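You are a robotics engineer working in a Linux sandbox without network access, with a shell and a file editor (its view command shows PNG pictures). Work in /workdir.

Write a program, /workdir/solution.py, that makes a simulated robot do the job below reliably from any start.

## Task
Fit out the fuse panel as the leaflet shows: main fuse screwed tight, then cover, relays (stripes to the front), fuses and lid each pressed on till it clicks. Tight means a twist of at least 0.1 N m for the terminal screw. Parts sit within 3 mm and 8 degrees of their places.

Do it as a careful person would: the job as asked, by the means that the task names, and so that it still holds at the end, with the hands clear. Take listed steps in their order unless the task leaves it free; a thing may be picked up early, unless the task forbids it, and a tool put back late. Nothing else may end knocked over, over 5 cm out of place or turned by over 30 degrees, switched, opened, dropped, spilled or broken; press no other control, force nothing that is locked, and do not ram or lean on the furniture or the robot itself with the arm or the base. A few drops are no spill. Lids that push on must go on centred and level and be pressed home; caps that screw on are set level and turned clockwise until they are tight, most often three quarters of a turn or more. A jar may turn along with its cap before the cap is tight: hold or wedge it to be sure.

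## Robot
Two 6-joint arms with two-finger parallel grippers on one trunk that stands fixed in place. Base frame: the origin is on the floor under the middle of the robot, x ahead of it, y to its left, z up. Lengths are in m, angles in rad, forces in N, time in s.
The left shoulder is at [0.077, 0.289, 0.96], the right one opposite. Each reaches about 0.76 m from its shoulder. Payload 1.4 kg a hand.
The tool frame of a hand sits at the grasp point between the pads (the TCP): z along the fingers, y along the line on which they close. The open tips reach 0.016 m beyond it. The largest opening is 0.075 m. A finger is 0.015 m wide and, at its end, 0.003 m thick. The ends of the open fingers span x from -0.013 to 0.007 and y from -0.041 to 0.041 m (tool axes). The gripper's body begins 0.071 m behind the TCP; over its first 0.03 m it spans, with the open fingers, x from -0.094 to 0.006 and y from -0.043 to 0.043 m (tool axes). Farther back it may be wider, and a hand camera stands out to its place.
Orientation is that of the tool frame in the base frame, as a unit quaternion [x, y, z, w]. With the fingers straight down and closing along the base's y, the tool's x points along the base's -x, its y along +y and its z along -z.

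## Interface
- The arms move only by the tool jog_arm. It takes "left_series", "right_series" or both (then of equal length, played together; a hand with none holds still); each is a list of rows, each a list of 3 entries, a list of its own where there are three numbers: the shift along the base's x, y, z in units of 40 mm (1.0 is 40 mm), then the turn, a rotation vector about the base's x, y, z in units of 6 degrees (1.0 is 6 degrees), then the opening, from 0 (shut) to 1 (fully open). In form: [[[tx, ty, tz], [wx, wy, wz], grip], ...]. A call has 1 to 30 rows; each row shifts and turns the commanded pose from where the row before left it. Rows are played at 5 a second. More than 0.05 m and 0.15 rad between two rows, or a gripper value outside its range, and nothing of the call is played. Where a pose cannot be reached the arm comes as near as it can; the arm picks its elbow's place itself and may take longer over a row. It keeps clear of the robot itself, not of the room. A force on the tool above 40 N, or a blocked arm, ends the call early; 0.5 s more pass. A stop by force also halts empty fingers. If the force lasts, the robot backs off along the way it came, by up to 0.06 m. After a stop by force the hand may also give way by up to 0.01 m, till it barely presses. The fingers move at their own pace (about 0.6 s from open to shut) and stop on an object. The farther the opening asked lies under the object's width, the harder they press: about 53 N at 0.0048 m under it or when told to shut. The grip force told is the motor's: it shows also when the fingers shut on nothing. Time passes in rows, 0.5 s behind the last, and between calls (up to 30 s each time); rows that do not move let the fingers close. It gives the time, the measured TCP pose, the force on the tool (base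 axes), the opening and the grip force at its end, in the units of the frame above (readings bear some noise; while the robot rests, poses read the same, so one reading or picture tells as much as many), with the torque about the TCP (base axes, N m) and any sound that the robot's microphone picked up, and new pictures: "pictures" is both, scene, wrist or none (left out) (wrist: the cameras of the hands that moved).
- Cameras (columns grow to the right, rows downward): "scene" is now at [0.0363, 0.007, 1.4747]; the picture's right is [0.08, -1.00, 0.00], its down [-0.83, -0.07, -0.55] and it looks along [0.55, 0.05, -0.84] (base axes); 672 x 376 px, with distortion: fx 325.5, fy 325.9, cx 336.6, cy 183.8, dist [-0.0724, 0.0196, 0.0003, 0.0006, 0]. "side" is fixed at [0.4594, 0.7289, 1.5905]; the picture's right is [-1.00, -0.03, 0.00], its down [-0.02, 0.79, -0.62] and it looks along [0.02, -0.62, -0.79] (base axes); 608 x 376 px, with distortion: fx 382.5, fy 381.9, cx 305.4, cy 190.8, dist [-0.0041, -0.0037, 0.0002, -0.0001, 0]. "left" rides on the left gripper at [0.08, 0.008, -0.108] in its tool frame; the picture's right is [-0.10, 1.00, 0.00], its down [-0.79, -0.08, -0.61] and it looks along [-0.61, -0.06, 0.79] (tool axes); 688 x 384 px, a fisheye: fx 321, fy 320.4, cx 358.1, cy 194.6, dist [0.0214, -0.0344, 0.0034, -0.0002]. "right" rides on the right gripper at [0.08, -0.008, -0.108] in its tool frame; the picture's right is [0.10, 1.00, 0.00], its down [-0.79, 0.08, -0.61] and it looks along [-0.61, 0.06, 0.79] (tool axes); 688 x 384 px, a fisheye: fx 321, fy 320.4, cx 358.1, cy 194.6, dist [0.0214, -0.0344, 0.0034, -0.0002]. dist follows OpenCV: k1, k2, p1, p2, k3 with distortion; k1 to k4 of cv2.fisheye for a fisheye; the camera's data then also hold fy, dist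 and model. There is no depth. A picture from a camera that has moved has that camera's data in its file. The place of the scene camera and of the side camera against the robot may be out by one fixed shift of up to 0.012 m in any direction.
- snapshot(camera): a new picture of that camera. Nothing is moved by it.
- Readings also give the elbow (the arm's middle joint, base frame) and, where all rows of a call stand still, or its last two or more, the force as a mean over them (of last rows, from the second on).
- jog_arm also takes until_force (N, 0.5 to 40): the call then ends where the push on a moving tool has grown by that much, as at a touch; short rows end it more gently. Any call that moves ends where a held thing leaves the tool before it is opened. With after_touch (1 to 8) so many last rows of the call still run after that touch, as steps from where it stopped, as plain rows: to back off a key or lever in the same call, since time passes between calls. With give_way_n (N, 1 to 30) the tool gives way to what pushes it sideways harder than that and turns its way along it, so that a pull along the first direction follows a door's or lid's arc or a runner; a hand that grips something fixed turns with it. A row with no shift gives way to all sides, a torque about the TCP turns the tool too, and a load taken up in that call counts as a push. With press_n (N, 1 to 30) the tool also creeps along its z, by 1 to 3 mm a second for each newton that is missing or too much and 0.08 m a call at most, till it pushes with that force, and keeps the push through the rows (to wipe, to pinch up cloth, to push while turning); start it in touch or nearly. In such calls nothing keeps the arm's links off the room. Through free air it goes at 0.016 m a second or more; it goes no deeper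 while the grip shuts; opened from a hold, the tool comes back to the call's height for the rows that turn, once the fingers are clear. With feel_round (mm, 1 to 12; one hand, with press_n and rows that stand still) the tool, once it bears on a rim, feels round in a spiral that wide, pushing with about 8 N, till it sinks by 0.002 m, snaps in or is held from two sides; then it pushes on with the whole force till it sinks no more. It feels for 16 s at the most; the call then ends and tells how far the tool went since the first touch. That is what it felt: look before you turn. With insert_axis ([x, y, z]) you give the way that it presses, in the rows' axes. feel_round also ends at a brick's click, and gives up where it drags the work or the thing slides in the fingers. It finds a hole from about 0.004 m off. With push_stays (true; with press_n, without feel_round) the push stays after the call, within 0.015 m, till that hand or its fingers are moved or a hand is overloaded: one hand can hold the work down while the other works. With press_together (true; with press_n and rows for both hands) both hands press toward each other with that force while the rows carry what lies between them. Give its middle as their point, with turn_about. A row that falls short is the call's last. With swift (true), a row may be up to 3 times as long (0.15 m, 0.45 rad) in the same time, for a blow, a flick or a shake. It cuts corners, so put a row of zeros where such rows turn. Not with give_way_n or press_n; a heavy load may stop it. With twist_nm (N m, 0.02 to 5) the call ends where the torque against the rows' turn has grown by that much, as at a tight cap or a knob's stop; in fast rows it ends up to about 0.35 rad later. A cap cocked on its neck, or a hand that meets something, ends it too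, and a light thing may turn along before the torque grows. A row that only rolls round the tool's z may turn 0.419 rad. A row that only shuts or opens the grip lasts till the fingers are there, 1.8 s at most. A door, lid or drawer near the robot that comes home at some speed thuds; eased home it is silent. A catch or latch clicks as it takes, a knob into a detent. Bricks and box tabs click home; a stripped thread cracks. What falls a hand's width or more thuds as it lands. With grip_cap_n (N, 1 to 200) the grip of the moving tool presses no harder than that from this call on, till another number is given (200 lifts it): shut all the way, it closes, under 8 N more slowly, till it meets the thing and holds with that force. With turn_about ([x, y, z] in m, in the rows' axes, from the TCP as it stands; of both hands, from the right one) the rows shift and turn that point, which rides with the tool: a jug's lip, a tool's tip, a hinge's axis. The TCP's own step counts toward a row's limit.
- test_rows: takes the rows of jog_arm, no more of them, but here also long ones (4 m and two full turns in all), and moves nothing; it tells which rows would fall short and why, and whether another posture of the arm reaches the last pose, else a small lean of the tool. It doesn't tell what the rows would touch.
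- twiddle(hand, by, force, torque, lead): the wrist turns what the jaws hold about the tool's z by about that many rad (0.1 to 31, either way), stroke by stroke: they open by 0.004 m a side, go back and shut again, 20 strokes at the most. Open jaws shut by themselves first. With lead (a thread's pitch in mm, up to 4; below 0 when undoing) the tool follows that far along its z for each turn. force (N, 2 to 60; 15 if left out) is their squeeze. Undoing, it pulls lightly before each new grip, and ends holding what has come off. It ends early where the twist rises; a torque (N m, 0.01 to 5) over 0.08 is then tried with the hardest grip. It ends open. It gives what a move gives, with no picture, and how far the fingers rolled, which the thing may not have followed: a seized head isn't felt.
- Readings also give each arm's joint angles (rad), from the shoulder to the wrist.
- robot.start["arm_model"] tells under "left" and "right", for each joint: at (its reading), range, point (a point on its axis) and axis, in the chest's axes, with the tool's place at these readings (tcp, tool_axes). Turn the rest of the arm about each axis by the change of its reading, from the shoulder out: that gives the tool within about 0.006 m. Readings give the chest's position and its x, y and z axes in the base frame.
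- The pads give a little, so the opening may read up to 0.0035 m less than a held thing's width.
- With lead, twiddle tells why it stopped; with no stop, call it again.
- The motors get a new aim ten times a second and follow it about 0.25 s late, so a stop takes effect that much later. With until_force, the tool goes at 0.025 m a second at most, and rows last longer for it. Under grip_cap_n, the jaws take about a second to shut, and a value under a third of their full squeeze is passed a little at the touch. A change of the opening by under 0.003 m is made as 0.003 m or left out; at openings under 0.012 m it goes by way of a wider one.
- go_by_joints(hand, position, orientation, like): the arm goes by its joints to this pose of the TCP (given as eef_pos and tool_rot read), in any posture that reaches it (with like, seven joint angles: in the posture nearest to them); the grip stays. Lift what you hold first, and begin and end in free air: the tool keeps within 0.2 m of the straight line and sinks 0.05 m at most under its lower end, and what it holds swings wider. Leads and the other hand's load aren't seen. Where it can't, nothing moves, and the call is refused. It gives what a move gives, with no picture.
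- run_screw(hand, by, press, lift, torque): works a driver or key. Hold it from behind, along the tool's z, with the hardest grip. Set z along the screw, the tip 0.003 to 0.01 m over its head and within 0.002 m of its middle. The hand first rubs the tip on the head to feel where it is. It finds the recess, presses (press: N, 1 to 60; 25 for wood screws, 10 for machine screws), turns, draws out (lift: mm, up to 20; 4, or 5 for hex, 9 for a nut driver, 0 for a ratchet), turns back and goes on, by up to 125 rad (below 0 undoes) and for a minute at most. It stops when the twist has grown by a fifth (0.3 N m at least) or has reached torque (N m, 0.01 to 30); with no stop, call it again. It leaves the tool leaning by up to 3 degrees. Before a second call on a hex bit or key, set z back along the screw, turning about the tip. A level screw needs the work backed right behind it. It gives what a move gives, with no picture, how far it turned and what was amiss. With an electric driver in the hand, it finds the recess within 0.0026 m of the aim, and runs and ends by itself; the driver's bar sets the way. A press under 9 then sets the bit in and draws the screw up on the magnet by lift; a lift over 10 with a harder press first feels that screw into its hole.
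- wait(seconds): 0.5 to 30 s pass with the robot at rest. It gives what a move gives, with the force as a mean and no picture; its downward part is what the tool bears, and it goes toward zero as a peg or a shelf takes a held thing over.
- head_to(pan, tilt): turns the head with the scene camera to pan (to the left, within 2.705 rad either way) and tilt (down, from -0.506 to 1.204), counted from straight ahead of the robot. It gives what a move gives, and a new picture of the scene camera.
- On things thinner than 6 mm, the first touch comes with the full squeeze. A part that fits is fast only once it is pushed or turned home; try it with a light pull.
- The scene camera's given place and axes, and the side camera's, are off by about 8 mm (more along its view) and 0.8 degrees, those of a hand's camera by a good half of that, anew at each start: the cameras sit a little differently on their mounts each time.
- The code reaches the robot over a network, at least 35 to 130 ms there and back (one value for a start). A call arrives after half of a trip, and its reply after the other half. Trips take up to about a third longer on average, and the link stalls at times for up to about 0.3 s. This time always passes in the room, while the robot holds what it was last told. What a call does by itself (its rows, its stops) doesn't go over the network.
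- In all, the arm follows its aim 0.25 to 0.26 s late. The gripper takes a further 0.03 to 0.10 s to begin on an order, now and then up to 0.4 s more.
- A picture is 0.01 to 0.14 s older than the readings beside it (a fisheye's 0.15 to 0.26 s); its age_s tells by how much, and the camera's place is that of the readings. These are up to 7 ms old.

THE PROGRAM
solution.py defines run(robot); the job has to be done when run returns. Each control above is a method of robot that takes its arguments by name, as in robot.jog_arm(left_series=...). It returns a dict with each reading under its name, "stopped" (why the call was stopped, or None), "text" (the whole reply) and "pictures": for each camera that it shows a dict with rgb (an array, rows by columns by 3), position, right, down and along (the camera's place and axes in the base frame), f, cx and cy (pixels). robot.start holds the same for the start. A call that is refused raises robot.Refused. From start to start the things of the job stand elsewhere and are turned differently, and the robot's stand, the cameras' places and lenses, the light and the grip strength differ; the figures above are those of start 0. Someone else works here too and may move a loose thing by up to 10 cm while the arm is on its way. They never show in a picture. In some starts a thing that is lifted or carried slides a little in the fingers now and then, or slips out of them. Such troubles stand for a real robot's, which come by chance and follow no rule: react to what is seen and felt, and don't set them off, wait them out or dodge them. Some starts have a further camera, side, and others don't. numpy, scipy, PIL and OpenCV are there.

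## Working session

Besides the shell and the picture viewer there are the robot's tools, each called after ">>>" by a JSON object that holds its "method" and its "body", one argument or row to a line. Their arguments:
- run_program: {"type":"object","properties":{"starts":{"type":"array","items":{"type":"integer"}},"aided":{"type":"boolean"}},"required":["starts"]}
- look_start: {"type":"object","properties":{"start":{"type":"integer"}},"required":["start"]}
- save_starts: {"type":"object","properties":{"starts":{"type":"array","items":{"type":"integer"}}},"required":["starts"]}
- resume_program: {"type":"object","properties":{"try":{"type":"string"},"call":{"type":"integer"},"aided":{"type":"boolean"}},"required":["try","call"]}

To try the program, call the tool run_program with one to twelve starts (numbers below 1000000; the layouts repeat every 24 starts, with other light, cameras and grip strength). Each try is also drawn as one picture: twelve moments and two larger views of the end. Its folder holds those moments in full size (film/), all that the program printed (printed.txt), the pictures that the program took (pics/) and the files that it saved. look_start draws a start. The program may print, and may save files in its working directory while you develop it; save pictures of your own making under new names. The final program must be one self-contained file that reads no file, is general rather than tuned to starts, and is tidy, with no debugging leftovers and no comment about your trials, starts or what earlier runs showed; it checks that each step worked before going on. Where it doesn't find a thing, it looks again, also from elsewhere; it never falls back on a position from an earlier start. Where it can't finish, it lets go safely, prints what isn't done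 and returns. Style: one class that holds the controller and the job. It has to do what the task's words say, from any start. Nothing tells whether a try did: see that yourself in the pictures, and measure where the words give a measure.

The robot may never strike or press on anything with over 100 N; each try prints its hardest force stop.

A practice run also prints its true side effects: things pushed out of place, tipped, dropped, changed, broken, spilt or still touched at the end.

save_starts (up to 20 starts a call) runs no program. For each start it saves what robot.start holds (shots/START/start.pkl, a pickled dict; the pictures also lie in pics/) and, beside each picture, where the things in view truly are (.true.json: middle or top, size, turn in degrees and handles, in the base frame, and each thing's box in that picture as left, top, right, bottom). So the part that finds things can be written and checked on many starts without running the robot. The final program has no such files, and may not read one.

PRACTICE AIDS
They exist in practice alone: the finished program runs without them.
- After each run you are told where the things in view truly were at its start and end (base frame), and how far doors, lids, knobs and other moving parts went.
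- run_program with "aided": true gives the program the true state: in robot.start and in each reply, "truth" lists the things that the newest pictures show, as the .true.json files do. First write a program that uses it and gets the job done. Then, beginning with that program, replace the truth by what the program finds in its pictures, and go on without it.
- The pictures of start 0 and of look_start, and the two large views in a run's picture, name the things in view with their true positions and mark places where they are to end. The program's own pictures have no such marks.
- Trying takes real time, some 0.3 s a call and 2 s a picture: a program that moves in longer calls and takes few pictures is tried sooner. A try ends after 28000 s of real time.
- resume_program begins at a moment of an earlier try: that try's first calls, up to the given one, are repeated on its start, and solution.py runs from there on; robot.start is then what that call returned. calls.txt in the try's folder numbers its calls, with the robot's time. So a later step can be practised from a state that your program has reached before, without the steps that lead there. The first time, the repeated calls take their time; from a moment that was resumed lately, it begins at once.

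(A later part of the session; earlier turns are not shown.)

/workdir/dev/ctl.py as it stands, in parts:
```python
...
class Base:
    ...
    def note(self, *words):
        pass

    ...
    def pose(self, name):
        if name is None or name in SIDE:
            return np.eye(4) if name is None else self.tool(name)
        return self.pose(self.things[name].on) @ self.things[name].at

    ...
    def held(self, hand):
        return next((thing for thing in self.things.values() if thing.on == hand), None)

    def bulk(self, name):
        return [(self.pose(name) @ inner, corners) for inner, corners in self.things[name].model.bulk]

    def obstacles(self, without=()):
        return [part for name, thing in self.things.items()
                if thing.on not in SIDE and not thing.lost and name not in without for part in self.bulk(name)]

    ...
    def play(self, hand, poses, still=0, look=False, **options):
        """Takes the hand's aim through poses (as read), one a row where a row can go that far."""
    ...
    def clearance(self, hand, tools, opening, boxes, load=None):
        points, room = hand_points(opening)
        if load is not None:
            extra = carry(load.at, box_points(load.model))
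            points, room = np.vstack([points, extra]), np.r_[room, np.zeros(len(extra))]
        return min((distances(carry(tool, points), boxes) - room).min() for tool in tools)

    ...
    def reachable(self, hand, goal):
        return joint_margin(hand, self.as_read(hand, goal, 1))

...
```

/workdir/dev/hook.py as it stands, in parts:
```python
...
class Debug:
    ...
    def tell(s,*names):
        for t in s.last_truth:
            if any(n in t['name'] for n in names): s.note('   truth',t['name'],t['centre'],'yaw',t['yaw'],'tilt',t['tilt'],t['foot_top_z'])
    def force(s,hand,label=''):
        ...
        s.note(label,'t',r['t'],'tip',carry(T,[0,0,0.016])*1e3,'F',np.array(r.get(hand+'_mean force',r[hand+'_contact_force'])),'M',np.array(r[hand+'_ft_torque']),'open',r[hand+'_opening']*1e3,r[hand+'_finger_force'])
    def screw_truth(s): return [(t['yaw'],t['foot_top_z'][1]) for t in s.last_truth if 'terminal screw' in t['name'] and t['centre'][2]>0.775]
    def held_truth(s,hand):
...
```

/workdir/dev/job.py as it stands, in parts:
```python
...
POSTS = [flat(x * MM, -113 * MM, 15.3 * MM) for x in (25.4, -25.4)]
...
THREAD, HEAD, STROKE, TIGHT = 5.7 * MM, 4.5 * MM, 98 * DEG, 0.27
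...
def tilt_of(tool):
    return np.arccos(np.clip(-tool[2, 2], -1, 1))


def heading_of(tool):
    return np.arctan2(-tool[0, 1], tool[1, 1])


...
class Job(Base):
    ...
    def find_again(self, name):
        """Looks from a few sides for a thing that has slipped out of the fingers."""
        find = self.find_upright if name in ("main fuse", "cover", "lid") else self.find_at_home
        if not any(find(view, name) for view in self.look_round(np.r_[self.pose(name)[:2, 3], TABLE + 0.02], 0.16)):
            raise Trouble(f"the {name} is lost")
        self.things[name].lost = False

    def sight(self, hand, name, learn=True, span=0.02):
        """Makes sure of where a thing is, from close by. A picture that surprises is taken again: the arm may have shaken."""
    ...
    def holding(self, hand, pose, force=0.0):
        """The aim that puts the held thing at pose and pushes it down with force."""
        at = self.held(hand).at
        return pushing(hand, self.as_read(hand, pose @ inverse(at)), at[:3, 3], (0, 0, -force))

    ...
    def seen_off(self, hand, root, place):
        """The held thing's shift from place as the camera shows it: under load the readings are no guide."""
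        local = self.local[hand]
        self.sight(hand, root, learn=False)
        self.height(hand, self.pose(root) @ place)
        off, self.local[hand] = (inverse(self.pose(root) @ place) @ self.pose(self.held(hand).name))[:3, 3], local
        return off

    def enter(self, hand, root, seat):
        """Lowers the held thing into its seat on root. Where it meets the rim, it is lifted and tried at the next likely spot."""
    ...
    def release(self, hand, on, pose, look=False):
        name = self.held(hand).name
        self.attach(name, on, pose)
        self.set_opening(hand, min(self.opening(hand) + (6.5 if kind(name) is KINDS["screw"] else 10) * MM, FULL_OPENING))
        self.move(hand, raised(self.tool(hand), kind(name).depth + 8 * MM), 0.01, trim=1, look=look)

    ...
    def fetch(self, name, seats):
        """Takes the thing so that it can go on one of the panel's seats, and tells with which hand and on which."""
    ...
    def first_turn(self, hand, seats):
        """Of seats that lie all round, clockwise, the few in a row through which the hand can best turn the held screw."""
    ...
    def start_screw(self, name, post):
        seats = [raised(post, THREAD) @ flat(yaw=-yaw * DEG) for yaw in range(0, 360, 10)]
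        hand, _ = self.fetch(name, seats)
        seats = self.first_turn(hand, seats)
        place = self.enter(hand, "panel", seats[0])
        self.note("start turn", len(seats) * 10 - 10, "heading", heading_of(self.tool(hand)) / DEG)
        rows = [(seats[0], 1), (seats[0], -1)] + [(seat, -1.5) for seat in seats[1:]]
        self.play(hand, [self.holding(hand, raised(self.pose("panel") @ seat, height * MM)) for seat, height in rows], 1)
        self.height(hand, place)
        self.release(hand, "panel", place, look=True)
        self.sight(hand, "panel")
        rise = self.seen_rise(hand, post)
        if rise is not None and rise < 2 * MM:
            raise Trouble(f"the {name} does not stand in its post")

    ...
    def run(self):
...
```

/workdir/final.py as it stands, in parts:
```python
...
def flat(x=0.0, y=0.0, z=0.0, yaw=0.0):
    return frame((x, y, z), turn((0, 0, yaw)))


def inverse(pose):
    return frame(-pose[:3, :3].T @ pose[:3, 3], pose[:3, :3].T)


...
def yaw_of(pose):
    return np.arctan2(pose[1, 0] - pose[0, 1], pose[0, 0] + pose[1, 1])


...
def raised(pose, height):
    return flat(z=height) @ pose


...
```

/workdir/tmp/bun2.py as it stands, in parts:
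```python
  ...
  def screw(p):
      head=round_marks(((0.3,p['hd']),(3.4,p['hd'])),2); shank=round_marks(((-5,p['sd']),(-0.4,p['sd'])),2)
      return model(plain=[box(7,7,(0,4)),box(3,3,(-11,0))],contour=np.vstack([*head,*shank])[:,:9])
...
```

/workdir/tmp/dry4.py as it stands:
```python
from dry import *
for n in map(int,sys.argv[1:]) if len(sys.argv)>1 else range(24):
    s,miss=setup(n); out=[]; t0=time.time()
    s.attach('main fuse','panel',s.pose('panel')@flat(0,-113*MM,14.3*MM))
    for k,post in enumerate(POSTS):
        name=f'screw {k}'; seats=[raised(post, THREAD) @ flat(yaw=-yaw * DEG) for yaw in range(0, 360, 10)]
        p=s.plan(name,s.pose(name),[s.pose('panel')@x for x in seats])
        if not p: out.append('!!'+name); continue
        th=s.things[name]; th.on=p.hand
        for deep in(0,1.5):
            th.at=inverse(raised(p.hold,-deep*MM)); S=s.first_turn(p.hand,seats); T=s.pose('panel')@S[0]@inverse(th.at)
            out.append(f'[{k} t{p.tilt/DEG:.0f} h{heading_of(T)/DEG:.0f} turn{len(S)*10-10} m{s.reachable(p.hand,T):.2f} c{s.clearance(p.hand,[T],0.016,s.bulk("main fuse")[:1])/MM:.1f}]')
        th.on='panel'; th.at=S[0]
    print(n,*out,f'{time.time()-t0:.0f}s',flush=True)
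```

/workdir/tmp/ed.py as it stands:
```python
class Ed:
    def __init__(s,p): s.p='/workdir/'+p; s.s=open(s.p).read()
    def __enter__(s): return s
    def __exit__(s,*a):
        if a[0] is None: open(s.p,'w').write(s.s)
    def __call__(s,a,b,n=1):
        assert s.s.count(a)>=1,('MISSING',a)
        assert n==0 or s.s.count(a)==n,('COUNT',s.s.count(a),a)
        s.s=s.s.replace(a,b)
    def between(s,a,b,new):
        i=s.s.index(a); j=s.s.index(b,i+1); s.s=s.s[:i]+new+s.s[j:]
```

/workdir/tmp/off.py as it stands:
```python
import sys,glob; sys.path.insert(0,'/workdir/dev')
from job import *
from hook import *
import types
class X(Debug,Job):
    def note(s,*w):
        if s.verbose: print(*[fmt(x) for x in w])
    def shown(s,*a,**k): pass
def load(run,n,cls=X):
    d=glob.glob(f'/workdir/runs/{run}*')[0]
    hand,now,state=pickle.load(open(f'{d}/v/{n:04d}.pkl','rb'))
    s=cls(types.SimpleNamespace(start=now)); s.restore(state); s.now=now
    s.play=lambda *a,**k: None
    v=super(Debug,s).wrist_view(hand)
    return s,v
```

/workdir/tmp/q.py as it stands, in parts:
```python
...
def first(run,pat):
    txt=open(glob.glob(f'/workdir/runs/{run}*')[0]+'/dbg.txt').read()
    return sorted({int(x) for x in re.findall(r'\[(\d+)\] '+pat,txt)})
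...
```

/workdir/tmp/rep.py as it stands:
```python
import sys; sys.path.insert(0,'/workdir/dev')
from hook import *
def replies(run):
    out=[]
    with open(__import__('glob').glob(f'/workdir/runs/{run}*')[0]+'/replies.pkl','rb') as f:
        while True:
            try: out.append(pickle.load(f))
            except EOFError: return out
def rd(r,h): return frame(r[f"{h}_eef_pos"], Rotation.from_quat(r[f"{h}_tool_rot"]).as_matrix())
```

```bash
cd /workdir/tmp; cat > sclear.py <<'EOF'
from off import *
import re
for run in('044','046','047','049','051','053','054','055','056','057'):
    d=glob.glob(f'/workdir/runs/{run}*')[0]; L=open(d+'/dbg.txt').read().split('\n')
    for i,l in enumerate(L):
        if 'start turn' in l:
            pk=[x for x in L[:i] if ' peck ' in x][-1]; n=int(pk[1:pk.index(']')])
            try: s,v=load(run,n)
            except Exception as e: print(run,n,e); continue
            th=s.held(v.hand); post=min(POSTS,key=lambda p:np.linalg.norm((s.pose('panel')@p)[:3,3]-s.pose(th.name)[:3,3]))
            yaw=yaw_of(inverse(s.pose('panel'))@s.pose(th.name)); T=s.pose('panel')@raised(post,THREAD)@flat(yaw=yaw)@inverse(th.at)
            body=s.bulk('main fuse')[:1]
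            print(run,n,'far' if post is POSTS[0] else 'near','tilt %.0f head %.0f'%(tilt_of(T)/DEG,heading_of(T)/DEG),'body %.1f %.1f'%tuple(s.clearance(v.hand,[T],o,body)/MM for o in(0.0095,0.016)),'all %.1f'%(s.clearance(v.hand,[T],0.0095,s.obstacles())/MM),pk[pk.rindex('[',0,pk.index(']',pk.index(']',pk.index(']',8)+1)+1)):][:24],l[l.index('start'):],'|',L[i+1][5:40])
EOF
python sclear.py
```

```text
044 46 far tilt 50 head -15 body -0.0 -0.3 all -0.0 [ 1.73  0.64 -0.45] ('tr start turn 0 | off seat [ 1.30  1.48 -0.53] [ 0.68
044 58 near tilt 45 head 30 body 5.1 3.9 all 4.9 [-6.22 -4.92 -1.88] ('tr start turn 56 | off seat [-8.39  0.80 -3.46] [ -0.3
046 46 far tilt 55 head 15 body 0.9 0.5 all 0.9 [1.44 0.19 3.55] ('truth start turn 40 | off seat [ 1.36 -0.05 -1.00] [ -0.3
046 58 near tilt 45 head -15 body 2.6 2.0 all 2.0 [-0.33 -0.11  0.28] ('tr start turn 24 | off seat [0.89 3.05 2.88] [  0.97  
047 46 far tilt 55 head 15 body 0.2 0.3 all 0.2 [0.80 0.77 3.24] ('truth start turn 24 | off seat [ 0.59  2.30 -1.04] [  0.0
047 58 near tilt 45 head -15 body 3.4 2.7 all 2.5 [-1.42 -0.83 -1.63] ('tr start turn 24 | off seat [-0.29  3.50  1.41] [  0.9
049 51 far tilt 60 head -15 body 0.8 0.5 all 0.8 [-0.43  0.01  0.41]  start turn 0 | off seat [0.44 1.09 0.14] [ 0.53 -0
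049 127 near tilt 50 head 15 body 3.6 2.8 all 2.2 [-4.45  1.86 -0.75]  start turn 56 |  off seat [-6.45 -3.59 -1.59] [ -2.
051 40 far tilt 50 head 30 body 1.2 0.1 all 1.2 [-0.68 -0.40  0.08]  start turn 56 | off seat [-1.22  1.54 -0.57] [ -0.0
051 52 near tilt 40 head 15 body 0.6 0.1 all 0.6 [-0.11  0.19 -0.14]  start turn 40 | off seat [-0.31  0.66 -0.38] [  0.1
053 91 far tilt 20 head 0 body 6.0 6.0 all 2.2 [ 0.08  0.04 -0.05]  start turn 40 | off seat [0.16 2.21 0.06] [  0.35  
053 104 near tilt 15 head -0 body 3.3 3.3 all 1.2 [ 0.95  0.12 -0.98]  start turn 32 |  off seat [ 0.13  0.80 -0.82] [  0.
054 31 far tilt 30 head 0 body 3.6 3.6 all 1.1 [ 0.26  0.07 -1.84]  start turn 24 | off seat [ 2.08  1.22 -0.79] [ -0.3
054 45 near tilt 20 head 15 body 2.2 1.4 all 0.6 [ 0.59  0.18 -0.23]  start turn 40 | off seat [ 0.81  0.64 -0.97] [ -0.1
055 31 far tilt 15 head -0 body 6.2 6.2 all 1.2 [0.20 0.13 0.41]  start turn 40 | off seat [ 0.16  0.57 -0.01] [ -0.0
055 43 near tilt 15 head -0 body 2.1 2.1 all 1.0 [0.36 0.39 2.07]  start turn 16 | off seat [ 0.54  0.28 -0.35] [ -0.0
056 34 far tilt 15 head 32 body 1.5 0.5 all 0.7 [ 0.08 -0.16  0.47]  start turn 56 | off seat [ 0.46  0.81 -0.04] [  0.1
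056 46 near tilt 15 head 2 body 3.3 3.3 all 1.3 [ 0.56 -0.13  1.03]  start turn 24 | off seat [ 0.09  1.15 -0.55] [ -0.0
057 44 far tilt 59 head -15 body -0.4 -0.4 all -0.4 [-1.82 -0.44  3.34]  start turn 0 | off seat [ 1.67 -0.40  2.36] [-0.27
057 72 near tilt 50 head -15 body 2.0 1.2 all 1.1 [-0.99 -0.51  0.87]  start turn 0 | off seat [ 0.22 -0.22  0.08] [-0.06
```

```bash
cd /workdir; for r in 046 047; do awk -F'[][]' '$2>=42 && $2<=62' runs/${r}*/dbg.txt | grep -E "peck|off seat|rise|hold" | cut -c1-220; echo; done; python - <<'EOF'
import sys; sys.path.insert(0,'/workdir/tmp')
from rep import *
for run in('046','047'):
  for n,k,kw,r in replies(run):
    if n in(46,47,48,49,50):
        for t in r.get('truth') or []:
            if 'terminal screw' in t['name'] and t['centre'][2]>0.775: print(run,n,t['centre'],t['tilt'],t['yaw'],t['foot_top_z'])
EOF
```

```text
[42] hold screw 0 [ 0.98 -0.43  0.04] [-0.27  0.04 -0.10]
[44] off seat [-2.71  1.10 28.41] [ 0.04  0.00 -0.47] F [-0.50  0.80 -0.40] 110.20
[45] off seat [-1.30  1.18  8.47] [-0.42  0.17 -0.11] F [-2.30  0.50  0.30] 111.60
[46] off seat [1.44 0.19 3.55] [0.10 0.02 0.29] F [-1.10 -0.40  5.70] 113.60
[46] peck [0.00 0.00] [0.00 0.00] [1.44 0.19 3.55] ('truth-est', array([25.38, -1.05,  3.09]), 'tilt', 4, 'est', np.float64(0.1))
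[48] off seat [ 1.36 -0.05 -1.00] [ -0.34  -0.18 -39.92] F [-2.90 -2.20  1.10] 116.80
[54] hold screw 1 [0.22 0.33 0.56] [-0.11 -0.12  0.15]
[56] off seat [-1.14  1.59 29.71] [-0.37  0.11  0.47] F [-0.70 -0.10  1.20] 130.60
[57] off seat [ 0.20 -0.28  9.84] [-0.17 -0.24  0.06] F [-1.00 -0.10  0.80] 131.90
[58] off seat [-0.33 -0.11  0.28] [ 0.24 -0.07 -0.27] F [1.40 1.60 6.00] 133.90
[58] peck [0.00 0.00] [0.00 0.00] [-0.33 -0.11  0.28] ('truth-est', array([27.42, -1.08,  1.37]), 'tilt', 0, 'est', np.float64(0.2))
[60] off seat [0.89 3.05 2.88] [  0.97  -0.50 -23.80] F [-5.70 -2.60  2.00] 136.40
[62] rise 4.20 0.60 [(-157.0, 0.795), (-131.0, 0.795)]

[42] hold screw 0 [ 2.20 -1.29  0.00] [-0.01  0.10 -0.14]
[44] off seat [-2.94  0.53 27.35] [ 0.10 -0.06 -0.26] F [-0.40  0.40  0.40] 110.50
[45] off seat [-0.19  0.89  9.24] [-0.38  0.02  0.10] F [-0.60  0.20  0.10] 111.90
[46] off seat [0.80 0.77 3.24] [ 0.18 -0.14  0.15] F [2.50 1.50 2.90] 113.90
[46] peck [0.00 0.00] [0.00 0.00] [0.80 0.77 3.24] ('truth-est', array([25.01, -0.72,  3.32]), 'tilt', 3, 'est', np.float64(0.1))
[48] off seat [ 0.59  2.30 -1.04] [  0.08  -0.04 -23.04] F [-0.40 -0.10  0.00] 117.90
[54] hold screw 1 [ 0.21 -0.12 -0.21] [-0.04 -0.12 -0.02]
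[56] off seat [-1.51  1.74 30.19] [0.22 0.06 0.31] F [-0.80 -0.30  1.60] 130.40
[57] off seat [-0.12 -0.03 10.08] [ 0.31 -0.04  0.18] F [ 1.40 -0.30  0.40] 131.80
[58] off seat [-1.42 -0.83 -1.63] [-0.18  0.59  0.06] F [-2.30 -0.60  1.80] 133.80
[58] peck [0.00 0.00] [0.00 0.00] [-1.42 -0.83 -1.63] ('truth-est', array([28.16, -1.80,  3.53]), 'tilt', 0, 'est', np.float64(0.7))
[60] off seat [-0.29  3.50  1.41] [  0.94  -0.74 -24.08] F [-4.70 -2.20  2.10] 136.40
[62] rise 4.40 0.61 [(-156.0, 0.795), (-118.0, 0.795)]

046 46 [0.64, -0.054, 0.792] 4 -90.0 [0.783, 0.8]
046 47 [0.64, -0.053, 0.788] 0 -90.0 [0.78, 0.796]
046 48 [0.641, -0.053, 0.787] 0 -131.0 [0.779, 0.795]
046 49 [0.641, -0.053, 0.787] 0 -131.0 [0.779, 0.795]
046 50 [0.641, -0.053, 0.787] 0 -131.0 [0.779, 0.795]
047 46 [0.639, -0.053, 0.792] 3 -90.0 [0.783, 0.8]
047 47 [0.641, -0.053, 0.789] 4 -96.0 [0.781, 0.797]
047 48 [0.641, -0.053, 0.788] 0 -118.0 [0.78, 0.796]
047 49 [0.641, -0.053, 0.787] 0 -118.0 [0.779, 0.795]
047 50 [0.641, -0.053, 0.787] 0 -118.0 [0.779, 0.795]
```

```bash
cd /workdir; cat > tmp/e3.py <<'EOF'
import sys; sys.path.insert(0,'/workdir/tmp')
from ed import Ed
with Ed('dev/job.py') as e:
    e.between('''    def first_turn(self, hand, seats):''','''        self.release(hand, "panel", place, look=True)
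        self.sight(hand, "panel")
        rise''','''    def first_turn(self, hand, seats):
        """Of seats that lie all round, clockwise, the few in a row through which the hand can best turn the held screw."""
        boxes, body, ease = self.obstacles(), self.bulk("main fuse")[:1], []
        for seat in seats:
            tool = self.pose("panel") @ seat @ inverse(self.held(hand).at)
            margin = min(self.reachable(hand, raised(tool, lift)) for lift in (0, 0.03))
            ease.append(min(2.5 * margin - 0.1, 1 + margin / 20, self.clearance(hand, [tool], 0.013, body) / (5 * MM),
                            0.6 + self.clearance(hand, [tool], 0.013, boxes) / (2.5 * MM)))
        runs = [np.minimum.accumulate(np.roll(ease, -k)[:5]) for k in range(len(seats))]
        first = np.argmax([2 * run[0] + run.clip(0, 0.3).sum() + 0.2 * (run > 0).sum() for run in runs])
        return (2 * seats)[first:first + max((runs[first] > 0).sum(), 2)]

    def start_screw(self, name, post):
        """Puts a screw into its post and gives it a first turn by hand. Let go any higher than the thread, it would topple."""
        seats = [raised(post, THREAD) @ flat(yaw=-yaw * DEG) for yaw in range(0, 360, 10)]
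        hand, _ = self.fetch(name, seats)
        seats = self.first_turn(hand, seats)
        place = self.enter(hand, "panel", seats[0])
        self.note("start turn", len(seats) * 10 - 10, "heading", heading_of(self.tool(hand)) / DEG)
        for count in range(3):
            turns = seats[::-1] + seats if count else seats[:1] + seats
            rows = [(turns[0], 2)] + [(seat, 5 + 2 * count) for seat in turns] + [(seats[-1], 1)]
            self.play(hand, [self.holding(hand, raised(self.pose("panel") @ seat, -MM), force) for seat, force in rows], look=True)
            if self.seen_off(hand, "panel", seats[-1])[2] < 1.7 * MM:
                break
''')
EOF
python tmp/e3.py; sed -i 's/\[T\],0.016,s.bulk/[T],0.013,s.bulk/' tmp/dry4.py; cd tmp; python dry4.py 0 1 3 4 7 8 13 15 19 21
```

```text
0 [0 t35 h20 turn40 m0.75 c2.3] [0 t35 h10 turn30 m0.72 c2.2] [1 t40 h-0 turn40 m1.12 c3.1] [1 t40 h10 turn30 m1.18 c1.5] 3s
1 [0 t53 h5 turn40 m1.05 c2.5] [0 t53 h5 turn20 m1.05 c1.0] [1 t59 h-0 turn40 m0.99 c4.9] [1 t59 h20 turn40 m0.90 c2.0] 3s
3 [0 t20 h-0 turn40 m0.70 c4.6] [0 t20 h10 turn40 m0.73 c2.8] [1 t15 h10 turn40 m0.73 c2.2] [1 t15 h20 turn40 m0.74 c1.0] 5s
4 [0 t40 h-0 turn30 m0.83 c4.1] [0 t40 h10 turn40 m0.89 c1.9] [1 t50 h-0 turn40 m1.03 c4.0] [1 t50 h10 turn40 m1.18 c2.0] 3s
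7 [0 t30 h2 turn40 m0.81 c4.9] [0 t30 h12 turn40 m0.83 c2.6] [1 t40 h7 turn40 m1.18 c2.4] [1 t40 h7 turn20 m1.17 c2.2] 3s
8 [0 t15 h-0 turn40 m0.71 c5.3] [0 t15 h20 turn40 m0.74 c2.0] [1 t15 h10 turn40 m0.85 c2.2] [1 t15 h20 turn40 m0.87 c1.0] 3s
13 [0 t40 h-0 turn40 m1.10 c4.1] [0 t40 h10 turn40 m1.13 c1.9] [1 t50 h-0 turn40 m1.00 c4.0] [1 t50 h10 turn40 m0.97 c2.0] 2s
15 [0 t30 h13 turn20 m0.54 c2.9] [0 t30 h23 turn30 m0.56 c1.5] [1 t30 h-2 turn20 m0.85 c3.1] [1 t30 h8 turn30 m0.91 c1.7] 2s
19 [0 t50 h5 turn30 m0.80 c2.8] [0 t50 h5 turn20 m0.81 c1.6] [1 t57 h-0 turn40 m1.02 c4.8] [1 t57 h20 turn40 m1.04 c2.0] 2s
21 [0 t15 h-0 turn40 m0.75 c5.3] [0 t15 h20 turn40 m0.78 c2.0] [1 t15 h10 turn40 m0.89 c2.2] [1 t15 h20 turn40 m0.90 c1.0] 3s
```

```bash
cd /workdir; ls; cat solution.py; wc -l dev/*.py
```

```text
brief.sh
build.py
dev
final.py
last.sh
pics
runs
shots
solution.py
start0
tight.sh
tmp
import sys; sys.path.insert(0,'/workdir/dev')
from job import *
from hook import *
RESUME=None; ORDER=None
MAXREC=5
class Abort(BaseException): pass
class X(Debug,Job):
    def recover(s,afresh):
        s.count=getattr(s,'count',0)+1
        if s.count>MAXREC: raise Abort('too many troubles')
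        super().recover(afresh)
    def steps(s):
        all=list(enumerate(super().steps()))
        return [((k,label),f) for k,(label,f) in ([all[k] for k in ORDER] if ORDER else all[s.first:])]
    def attempt(s,label,f):
        s.step=label[0]; s.note('=====',*label,s.now['t'],'cpu',time.process_time())
        if s.step: s.checkpoint(f's{s.step}')
        ok=super().attempt(label[1],f)
        if not ok: s.note('FAILED',label); s.tell(''); raise Abort('failed')
        return ok
def run(robot):
    s=X(robot); s.begin(robot); s.first=0
    if RESUME: s.resume(*RESUME); s.first=s.step; s.count=0
    try: s.run()
    except (Exception,Abort): s.note(traceback.format_exc())
    s.checkpoint('end')
    52 dev/arm.py
   539 dev/core.py
   315 dev/ctl.py
    42 dev/est.py
    65 dev/hook.py
     5 dev/io_.py
   830 dev/job.py
    70 dev/kin.py
    26 dev/main_dev.py
    57 dev/measure.py
    91 dev/models.py
    14 dev/probe_replay.py
    33 dev/viz.py
  2139 total
```

```bash
cd /workdir; cat dev/job.py | sed -n 1,420p
```

```text
from ctl import *

CORNER = np.array([6, 0, 17.3]) * MM


def sizes(sides, play=0.7, stray=1.2, **millimetres):
    return SimpleNamespace(sides=sides, play=play * MM, stray=stray * MM, **{key: value * MM for key, value in millimetres.items()})


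# For each kind of part: from how many sides it can be taken, its width there, its top and foot, how deep the fingers
# take it, the heights over its seat at which it first hovers and at which it sticks if amiss, its play in the seat,
# and how far it may stray along the fingers unseen.
KINDS = {
    "main": sizes(2, width=18.6, top=10.5, foot=-3.8, depth=9, hover=25, entry=2.7),
    "screw": sizes(24, width=11.0, top=4.5, foot=-11.5, depth=7.4, hover=25, entry=6, play=1.1, stray=3.2),
    "driver": sizes(4, width=33.8, top=95, foot=0, depth=35, hover=50, entry=33.5),
    "cover": sizes(2, width=28.8, top=29.3, foot=0, depth=15, hover=38, entry=17),
    "relay": sizes(4, width=27.5, top=26, foot=-11, depth=14, hover=32, entry=11),
    "fuse": sizes(2, width=8.7, top=21.8, foot=-12.5, depth=13, hover=32, entry=12.5),
    "lid": sizes(2, width=69.4, top=63.9, foot=0, depth=13, hover=48, entry=8.4),
}

# The places on the panel, as the leaflet shows them.
POSTS = [flat(x * MM, -113 * MM, 15.3 * MM) for x in (25.4, -25.4)]
RELAY_PLACES = [("blue", 24, -24), ("white", 24, -70), ("white", -24, -24), ("brown", -24, -70)]
FUSE_PLACES = [("green", 24, 112), ("yellow", 24, 81), ("red", 24, 50), ("orange", 24, 19),
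               ("blue", -24, 112), ("orange", -24, 81), ("yellow", -24, 50), ("green", -24, 19)]
SLIDES = [(0, 5, 0), (0, -5, 0), (5, 0, 0), (-5, 0, 0), (0, 0, 10), (0, 0, -10), (0, 0, 20), (0, 0, -20)]
TILTS = (*range(0, 51, 5), 53, 55, *range(57, 64))
THREAD, HEAD, STROKE, TIGHT = 5.7 * MM, 4.5 * MM, 98 * DEG, 0.27


def kind(name):
    return KINDS[name.split()[0]]


def both_ways(x, y, z):
    return [flat(x * MM, y * MM, z * MM, yaw) for yaw in (0, np.pi)]


def colour_of(part):
    return part.spots[0][0]


def pinch(floor, ahead, heading, tilt):
    """The tool pose at which the fingers' lowest corner is at the height floor and so far ahead of the z axis."""
    tool = leaning((0, 0, 0), 0, tilt)
    return flat(yaw=heading) @ frame(np.array([ahead, 0, floor]) - carry(tool, CORNER)) @ tool


def grasp_of(name, heading, tilt, depth):
    size = kind(name)
    if name == "driver":
        return leaning((0, 0, 73 * MM), heading, tilt)
    ahead = depth / 2 * np.tan(tilt) - 6 * MM / np.cos(tilt)
    if size is KINDS["screw"]:
        ahead = -3.5 * MM / np.tan(2 * max(tilt, 20 * DEG))
    return pinch(size.top - depth, ahead, heading, tilt)


def viewpoint(hand, point, height, heading, tilt, slant):
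    """The tool pose, so high over the table, from which the camera sees point at slant to the fingers."""
    tool = leaning((0, 0, TABLE + height), 0, tilt)
    eye = carry(tool, CAMERA_MOUNT[hand][:3, 3])
    return flat(*point[:2], 0, heading) @ flat(-eye[0] - (eye[2] - point[2]) * np.tan(tilt + slant)) @ tool


def tilt_of(tool):
    return np.arccos(np.clip(-tool[2, 2], -1, 1))


def heading_of(tool):
    return np.arctan2(-tool[0, 1], tool[1, 1])


def cramp(margin):
    return 3 * max(0.45 - margin, 0) + 6 * max(0.2 - margin, 0)


def eased(start, end, count):
    share = np.arange(1, count + 1) / count
    return start + (end - start) * (share / 2 + (1 - np.cos(np.pi * share)) / 4)


class Job(Base):
    # ------------------------------------------------------------ finding the parts
    def fit_part(self, view, name, doubt, reaches=NARROW, start=None, prior=None):
        prior = self.pose(name) if prior is None else prior
        blockers = [planes for other, thing in self.things.items() if other not in (name, "leaflet")
                    for planes in solids_of(thing.model, self.pose(other), 0.3 * MM)]
        fit = fit_edges(view, self.things[name].model, prior, doubt, blockers, start, reaches)
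        self.note("fit", name, fit.match, fit.count, gap(np.eye(4), inverse(prior) @ fit.pose) / ([MM] * 3 + [DEG] * 3))
        self.shown(view, self.things[name].model, fit.pose, blockers)
        return fit

    def loose_on(self, root):
        return [name for name, thing in self.things.items() if thing.on == root and not thing.found]

    def use(self, hand):
        """Takes the other hand out of the way, and gets to know this one."""
        self.park("left" if hand == "right" else "right")
        if hand not in self.learnt:
            self.learn_arm(hand)

    def look_round(self, point, height=0.125):
        """Pictures of a point from a few sides, by the nearer hand's camera."""
        hand = min(SIDE, key=lambda hand: np.linalg.norm(point - arm_base(hand)))
        self.use(hand)
        away, self.grip[hand] = point - arm_base(hand), 1.0
        for swing, rise in ((0, 0), (20, 0.03), (-20, -0.005)):
            poses = (viewpoint(hand, point, height + rise, np.arctan2(away[1], away[0]) + swing * DEG, tilt * DEG, slant * DEG)
                     for slant in range(19, 45, 3) for tilt in (10, 15, 20, 25, 30))
            self.travel(hand, next(pose for pose in poses if self.reachable(hand, pose) > 0.15), look=True)
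            yield self.wrist_view(hand)

    def overlook(self, root):
        """Finds a thing that stands on the table, and what it carries."""
        points = box_points(self.things[root].model)
        for view in self.look_round(carry(self.pose(root), (points.min(0) + points.max(0)) / 2)):
            if self.locate(view, root, self.loose_on(root), span=0.05):
                for name in self.loose_on(root):
                    self.fit_loose(view, name)
                if root.endswith("rack"):
                    self.read_rack(view, root)
                self.things[root].found = True
                return
        raise Trouble(f"the {root} is not where it was seen")

    def read_rack(self, view, rack):
        """Tells the parts in a rack apart by their colours, and finds on which side a relay has its stripe."""
        parts = [thing for thing in self.things.values() if thing.on == rack]
        models = [thing.model for thing in parts]

        def shows(thing, corners, yaw=0.0):
            points = [point for _, point, _ in painted(None, corners, (5, 5, 1), inset=0)]
            return sample(view.rgb, project(view, carry(self.pose(thing.name) @ flat(yaw=yaw), points))[None])[0]

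        tops = [shows(thing, box(18, 5, (kind(thing.name).top / MM,) * 2)) for thing in parts]
        fits = np.array([[likeness(view, colour_of(part), top).mean() for part in models] for top in tops])
        self.note("colours", np.diag(fits), fits.max(1))
        for row, column in zip(*linear_sum_assignment(fits + 0.2 * np.eye(len(parts)), maximize=True)):
            parts[row].model = models[column]
        for thing in parts if rack == "relay rack" else ():
            light = [shows(thing, box((-10.5, -8.7), 12, (26, 26)), side * np.pi / 2).mean() for side in range(4)]
            self.note("stripe", thing.name, np.array(light))
            thing.at = thing.at @ flat(yaw=np.argmin(np.multiply(light, (0.7, 1, 1, 1))) * np.pi / 2)

    def fit_lying(self, view, name, starts, doubt):
        """The best fit of a part that lies loose, from the starts and from hops off the best one so far."""
        def fit_from(start):
            return self.fit_part(view, name, spread(*doubt, start[:3, :3]), prior=start)

        best = max(map(fit_from, starts), key=merit)
        for hop in HOPS:
            if best.match < 0.65:
                best = max(best, fit_from(best.pose @ hop), key=merit)
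        return best

    def fit_loose(self, view, name):
        """Finds how the driver stands in its hole, or how a part lies on another thing."""
        thing, pose = self.things[name], self.pose(name)
        if name == "driver":
            over = lever(carry(pose, (0, 0, 0.02)), pose[:3, 3])
            doubt = over @ spread(np.array([1.5, 1.5, 1]), np.array([1.5, 1.5, 30])) @ over.T
            fit = max((self.fit_part(view, name, doubt, prior=pose @ flat(yaw=yaw * DEG)) for yaw in range(-60, 91, 30)), key=lambda fit: fit.match)
        else:
            seen = search(view, thing.model, pose, 0.025, yaw_of(pose) + np.arange(-16, 17, 8) * DEG, MM)[0]
            doubt = ([3, 3, 2], [2, 5, 6]) if thing.askew else ([3, 3, 0.7], [0.5, 2, 6])
            fit = self.fit_lying(view, name, [pose, seen], np.array(doubt))
        if fit.match > 0.35:
            self.attach(name, thing.on, fit.pose)
            thing.askew |= thing.on == "tray" and np.hypot(*thing.at[:2, 3]) > 6 * MM

    def find_upright(self, view, name):
        """Looks near a thing's last place for it, standing on the table or on another thing."""
        thing, table = self.things[name], TABLE - kind(name).foot
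        boxes, points = self.obstacles([name]), box_points(thing.model)
        starts = [search(view, thing.model, levelled(thing.at, table + level), 0.12, np.arange(-90, 90, 6) * DEG, 2 * MM)[0]
                  for level in np.arange(0, 0.065, 0.006)]
        starts = [start for start in starts if abs(distances(carry(start, points), boxes).min()) < 5 * MM]
        fit = starts and self.fit_lying(view, name, starts, np.array([[4, 4, 2], [3, 3, 8]]))
        if not fit or fit.match < 0.5:
            return False
        thing.at, thing.found, thing.askew = levelled(fit.pose, table), False, fit.pose[2, 3] > table + 6 * MM
        if thing.askew:
            under = min(self.things.keys() - {name}, key=lambda other: distances(carry(fit.pose, points), self.bulk(other)).min())
            self.attach(name, self.root(under), fit.pose)
        return True

    def find_at_home(self, view, name):
        """Looks whether a part has fallen back into its hole. Of a screw, only the next grasp tells."""
        thing = self.things[name]
        holder, seat = thing.home
        if not (holder and self.locate(view, holder, span=0.05)):
            return False
        if len(thing.model.marks) and self.fit_part(view, name, spread(1.5, 2), prior=self.pose(holder) @ seat).match < 0.5:
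            return False
        thing.on, thing.at = thing.home
        return True

    def find_again(self, name):
        """Looks from a few sides for a thing that has slipped out of the fingers."""
        find = self.find_upright if name in ("main fuse", "cover", "lid") else self.find_at_home
        if not any(find(view, name) for view in self.look_round(np.r_[self.pose(name)[:2, 3], TABLE + 0.02], 0.16)):
            raise Trouble(f"the {name} is lost")
        self.things[name].lost = False

    def sight(self, hand, name, learn=True, span=0.02):
        """Makes sure of where a thing is, from close by. A picture that surprises is taken again: the arm may have shaken."""
        root = self.root(name)
        loose = self.loose_on(root)
        for within in (4.5 * MM, np.inf, np.inf):
            if within > 1:
                self.play(hand, [], 2, look=True)
            view = self.wrist_view(hand)
            if len(visible_marks(view, self.assembly(root, loose), self.pose(root), self.blockers([root]))) < 55:
                self.note("out of sight", root)
                return view
            if self.locate(view, root, loose, span, learn, within):
                if name in loose and name != "driver":
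                    self.fit_loose(view, name)
                return view
        self.things[root].found = False
        raise Trouble(f"the {root} does not show where it should")

    def check_grip(self, hand):
        thing = self.held(hand)
        if thing and self.opening(hand) < kind(thing.name).width - 5 * MM:
            self.attach(thing.name, None)
            thing.lost = True
            self.set_opening(hand, min(kind(thing.name).width + 7 * MM, FULL_OPENING))
            raise Trouble(f"the {thing.name} has left the fingers")

    def check_hold(self, hand):
        """Finds from the hand's picture how the held thing now sits in the fingers."""
        self.check_grip(hand)
        thing, tool = self.held(hand), self.tool(hand)
        if not len(thing.model.marks):
            return
        view, pose, axes = self.wrist_view(hand), self.pose(thing.name), turn((0, 0, heading_of(tool)))
        pads = frame(carry(tool, (0, 0, 0.008)), axes)
        over = lever(pads[:3, 3], pose[:3, 3])

        def fit_within(shift, angle, reaches, ahead=0, up=0, pivot=0):
            start = pads @ frame((ahead * MM, 0, up * MM), turn((0, pivot * DEG, 0))) @ inverse(pads) @ pose
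            return self.fit_part(view, thing.name, over @ spread(np.array(shift), np.array(angle), axes) @ over.T, reaches, start)

        def fit_freely(shift, angle, enough, starts):
            fits = [fit_within(shift, angle, WIDE + (2, 2))]
            if fits[0].match < enough:
                fits += [fit_within(shift, angle, WIDE + (2, 2), *start) for start in starts]
            return max(fits, key=lambda fit: merit(fit) * (1.1 if fit is fits[0] else 1))

        if thing.name == "driver":
            fit = fit_freely((8, 1, 8), (1, 10, 1), 0.7, SLIDES + [(ahead, up, 0) for ahead in (-4, 4) for up in (12, -12, -19, -26)])
        else:
            # The camera looks along the pads: of a small thing it can tell only how far up or down it has slid.
            large = thing.name == "lid"
            fit = fit_within((0.3, 0.4, 0.8), (1.5, 2.5, 1.5) if large else (0.2, 0.2, 0.2), NARROW)
            slid = (fit_freely((2.5, 0.8, 3), (3, 6, 3), 0.55 * (fit.match < 0.55), SLIDES) if large else
                    fit_freely((0.4, 0.5, 3), (0.2, 0.2, 0.2), 0.55 * (fit.match < 0.55), SLIDES[:2]))
            if merit(slid) > 1.55 * merit(fit) and np.linalg.norm(gap(fit.pose, slid.pose)[:3]) > 1.5 * MM:
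                self.note("SLID", gap(fit.pose, slid.pose)[:3] / MM, gap(fit.pose, slid.pose)[3:] / DEG)
                fit, thing.slid = slid, True
        if fit.match > (0.5 if thing.name == "driver" else 0.4):
            self.attach(thing.name, hand, fit.pose)

    # ------------------------------------------------------------ choosing a grasp
    def grasps(self, name, pose, tilts=TILTS, skews=(0,), backs=(0,)):
        """The grasps of a thing at pose that an arm can reach, the best first. Taken askew, the main fuse is held
        from corner to corner, while the cover turns as the fingers shut. A grasp may also lie nearer to the thing's end."""
        size, options = kind(name), []
        for hand, side, tilt, skew, back in itertools.product(SIDE, range(size.sides), np.array(tilts) * DEG, np.array(skews) * DEG, backs):
            spot = flat(yaw=side * 2 * np.pi / size.sides) @ flat(-back)
            depth = 9 * MM if skew else size.depth
            grasp, hold = (spot @ grasp_of(name, share * skew, tilt, depth) for share in (1, 0.25))
            across = (size.width + (depth * np.tan(tilt) + 12 * MM * np.cos(tilt)) * abs(np.sin(skew))) / np.cos(skew)
            least = size.width
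            if skew and name == "main fuse":
                grasp = hold = spot @ pinch(size.top - depth, MM, skew, tilt)
                across = least = size.width * np.cos(skew) + 27.8 * MM * abs(np.sin(skew))
            if joint_margin(hand, pose @ grasp) > -0.3 and across < 70 * MM:
                margin = min(self.reachable(hand, raised(pose @ grasp, lift)) for lift in (0, 0.04))
                if margin > 0.04:
                    options.append(SimpleNamespace(
                        hand=hand, grasp=grasp, hold=hold, tilt=tilt, skew=skew, margin=margin, widths=(least - 5 * MM, across + 2.5 * MM),
                        opening=min(across + 11 * MM, FULL_OPENING), cost=cramp(margin) + abs(tilt - 15 * DEG) + 2.5 * abs(skew) + 10 * back))
        return sorted(options, key=lambda option: option.cost)

    def roomy(self, option, tool, boxes):
        return self.clearance(option.hand, [tool], option.opening, boxes) > 0.3 * MM

    def plan(self, name, pose, seats, grasps=None):
        """The best grasp with which a hand can take the thing from pose to one of the seats, or None."""
        best, boxes = None, self.obstacles([name])
        for option in self.grasps(name, pose) if grasps is None else grasps:
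            if best and option.cost > best.cost:
                break
            if self.roomy(option, pose @ option.grasp, boxes):
                eye, top = carry(pose @ option.grasp, CAMERA_MOUNT[option.hand][:3, 3]), carry(pose, (0, 0, kind(name).top))
                blind = distances(np.linspace(eye, top, 16)[:12] + (0, 0, 0.02), boxes).min() < 8 * MM
                for seat in seats:
                    if joint_margin(option.hand, seat @ option.hold) > -0.3:
                        margin = min(self.reachable(option.hand, raised(seat @ option.hold, lift)) for lift in (0, 0.04))
                        cost = option.cost + cramp(margin) + 0.6 * blind
                        if margin > 0.04 and (best is None or cost < best.cost) and self.roomy(option, seat @ option.hold, boxes):
                            best = SimpleNamespace(**{**vars(option), "cost": cost}, seat=seat)
        return best

    def stopovers(self, name):
        """On what the thing could be set down to be taken anew, and a list of poses for each place there."""
        if name == "main fuse":
            return "panel", [[self.pose("panel") @ flat(0, y * MM, -kind(name).foot, yaw * DEG) for yaw in range(0, 360, 15)]
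                             for y in (-47, 0, 35)]
        return None, self.free_spots(name) if name.split()[0] in ("cover", "relay", "lid") else []

    def free_spots(self, name):
        panel = self.pose("panel")
        spots = np.array([(panel[0, 3] + x, panel[1, 3] + y, TABLE) for x in np.arange(-0.16, 0.15, 0.02) for y in np.arange(-0.5, 0.51, 0.02)])
        columns = [(pose, corners + [[0, 0, -1], [0, 0, 1]]) for pose, corners in self.obstacles([name, "leaflet"])]
        room = distances(spots + (0, 0, 0.2), columns) - np.linalg.norm(box_points(self.things[name].model)[:, :2], axis=1).max()
        base = min((arm_base(hand) for hand in SIDE), key=lambda base: np.linalg.norm(base - self.pose(name)[:3, 3]))
        away = (spots - base)[:, :2]
        cost = np.linalg.norm(spots - self.pose(name)[:3, 3], axis=1) + 2 * np.abs(np.hypot(*away.T) - 0.5) - 3 * np.minimum(room, 0.04)
        yaws = [(side + swing) * DEG for side in range(0, 360, 360 // min(kind(name).sides, 4)) for swing in (-25, 0, 25)]
        return [[flat(*spots[k, :2], TABLE - kind(name).foot, np.arctan2(*away[k, ::-1]) + yaw) for yaw in yaws]
                for k in np.argsort(cost) if room[k] > 0.012][:60:3]

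    def plan_stopover(self, name, seats):
        """A plan that sets the thing down, nearer or turned, so that it can go on from there to a seat."""
        pose, boxes, plans = self.pose(name), self.obstacles([name]), []
        rough = {"cover": (range(-50, 51, 10), (0, 11 * MM, 22 * MM)), "main fuse": ((0, 45, -45, 56, -56, 67, -67), (0,))}
        grasps = self.grasps(name, pose, TILTS[4:], *rough[name]) if name in rough else self.grasps(name, pose)
        grasps = list(itertools.islice((option for option in grasps if self.roomy(option, pose @ option.grasp, boxes)), 8))
        holder, places = self.stopovers(name)
        for poses in places:
            for stopover in poses:
                first = self.plan(name, pose, [stopover], grasps)
                second = first and self.plan(name, stopover, seats)
                if second:
                    plans.append((first.cost + second.cost, SimpleNamespace(**vars(first), holder=holder)))
            if len(plans) > 8:
                break
        return min(plans, key=lambda plan: plan[0])[1] if plans else None

    # ------------------------------------------------------------ taking, setting down and pressing
    def pick(self, name, plan):
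        hand, size = plan.hand, kind(name)
        self.note("pick", name, hand, "tilt", plan.tilt / DEG, "heading", heading_of(self.pose(name) @ plan.grasp) / DEG, "margin", plan.margin)
        self.use(hand)
        self.grip[hand] = plan.opening / FULL_OPENING
        expected = self.pose(name)
        tool = expected @ plan.grasp
        self.travel(hand, tool @ flat(z=-0.075) if name == "driver" else raised(tool, size.depth + 0.022), look=True)
        self.sight(hand, name, span=0.02 if self.root(name) == "panel" else 0.11)
        change = gap(expected, self.pose(name))
        if np.linalg.norm(change[:3]) > 0.012 or abs(change[5]) > 8 * DEG or self.reachable(hand, self.pose(name) @ plan.grasp) < 0.02:
            self.note("MOVED", name, change[:3] / MM, change[5] / DEG)
            return
        self.move(hand, raised(self.pose(name) @ plan.grasp, min(size.depth + 3 * MM, 0.018)), look=True)
        self.sight(hand, name)
        self.trim(hand, 0.6)
        self.play(hand, [self.as_read(hand, raised(self.pose(name) @ plan.grasp, height))
                         for height in np.linspace(min(size.depth, 0.015), -0.5 * MM, 4)], look=size is KINDS["screw"])
        if size is KINDS["screw"]:
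            self.centre_on(hand, name, plan.grasp)
        if np.linalg.norm(gap(self.pose(name) @ plan.grasp, self.tool(hand))[:3]) > 4 * MM:
            raise Trouble(f"the fingers did not get round the {name}")
        self.grip[hand] = 0.0
        if plan.skew:
            self.play(hand, [], 6, grip_cap_n=5)
            self.force(hand, "gently")
        self.play(hand, [], 1, grip_cap_n=200)
        self.force(hand, "shut")
        if not plan.widths[0] < self.opening(hand) < plan.widths[1]:
            self.set_opening(hand, plan.opening)
            raise Trouble(f"the fingers did not shut on the {name}")
        # The pads centre and square the thing; along them it stays as it was met.
        off = gap(np.eye(4), inverse(self.pose(name) @ plan.grasp) @ self.tool(hand))
        self.note("hold", name, off[:3] / MM, off[3:] / DEG)
        thing, at = self.things[name], inverse(plan.hold @ nudged(np.eye(4), off * (1, 0, 1, 0, 1, 0)))
        # The driver's handle is a little oblong: the opening tells which way round it is held.
        spin = flat(yaw=np.pi / 2 * (name == "driver" and (self.opening(hand) > 32 * MM) != (abs(at[1, 0]) > 0.7)))
        thing.home, thing.on, thing.at = (thing.on, thing.at @ spin), hand, at @ spin
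        thing.tilt, thing.slid = plan.tilt, False
        self.move(hand, raised(self.tool(hand), size.entry + 6 * MM), 8 * MM, trim=1)
        self.check_grip(hand)

    def centre_on(self, hand, name, grasp):
        """Brings the open fingers, as the camera shows them, evenly round a thing that one of them alone would tip.
        Each correction comes down from above: so the joints' friction always acts alike, and the tips drag nothing."""
        for count in range(4):
            self.locate(self.wrist_view(hand), self.root(name), self.loose_on(self.root(name)), learn=False, within=4 * MM)
            off = gap(self.tool(hand), self.pose(name) @ grasp)[:3]
            self.note("centre", off @ turn((0, 0, heading_of(self.tool(hand)))) / MM)
            if count == 3 or (np.abs(off @ turn((0, 0, heading_of(self.tool(hand))))) < np.array([1.3, 0.8, 1.0]) * MM).all():
                return
            aim = frame(0.85 * off) @ self.aim[hand]
            self.play(hand, [raised(aim, height * MM) for height in (9, 9, 6, 3, 0)], look=True)

    def holding(self, hand, pose, force=0.0):
        """The aim that puts the held thing at pose and pushes it down with force."""
        at = self.held(hand).at
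        return pushing(hand, self.as_read(hand, pose @ inverse(at)), at[:3, 3], (0, 0, -force))

    def height(self, hand, seat):
        """How far the held thing is over its seat."""
        off = gap(np.eye(4), inverse(seat) @ self.pose(self.held(hand).name))
        self.note("off seat", off[:3] / MM, off[3:] / DEG, "F", np.array(self.now[f"{hand}_contact_force"]), self.now["t"])
        return off[2]

    def line_up(self, hand, root, seat, heights):
        """Brings the held thing over a seat on root, nearer and nearer, looking at both each time."""
        name = self.held(hand).name
        for k, height in enumerate(heights):
            goal = raised(self.pose(root) @ seat, height) @ inverse(self.things[name].at)
            if k == 0 and np.linalg.norm(gap(self.tool(hand), goal)[:2]) > 0.01:
                self.travel(hand, goal, look=True)
            else:
                self.move(hand, goal, 0.01, look=True)
```

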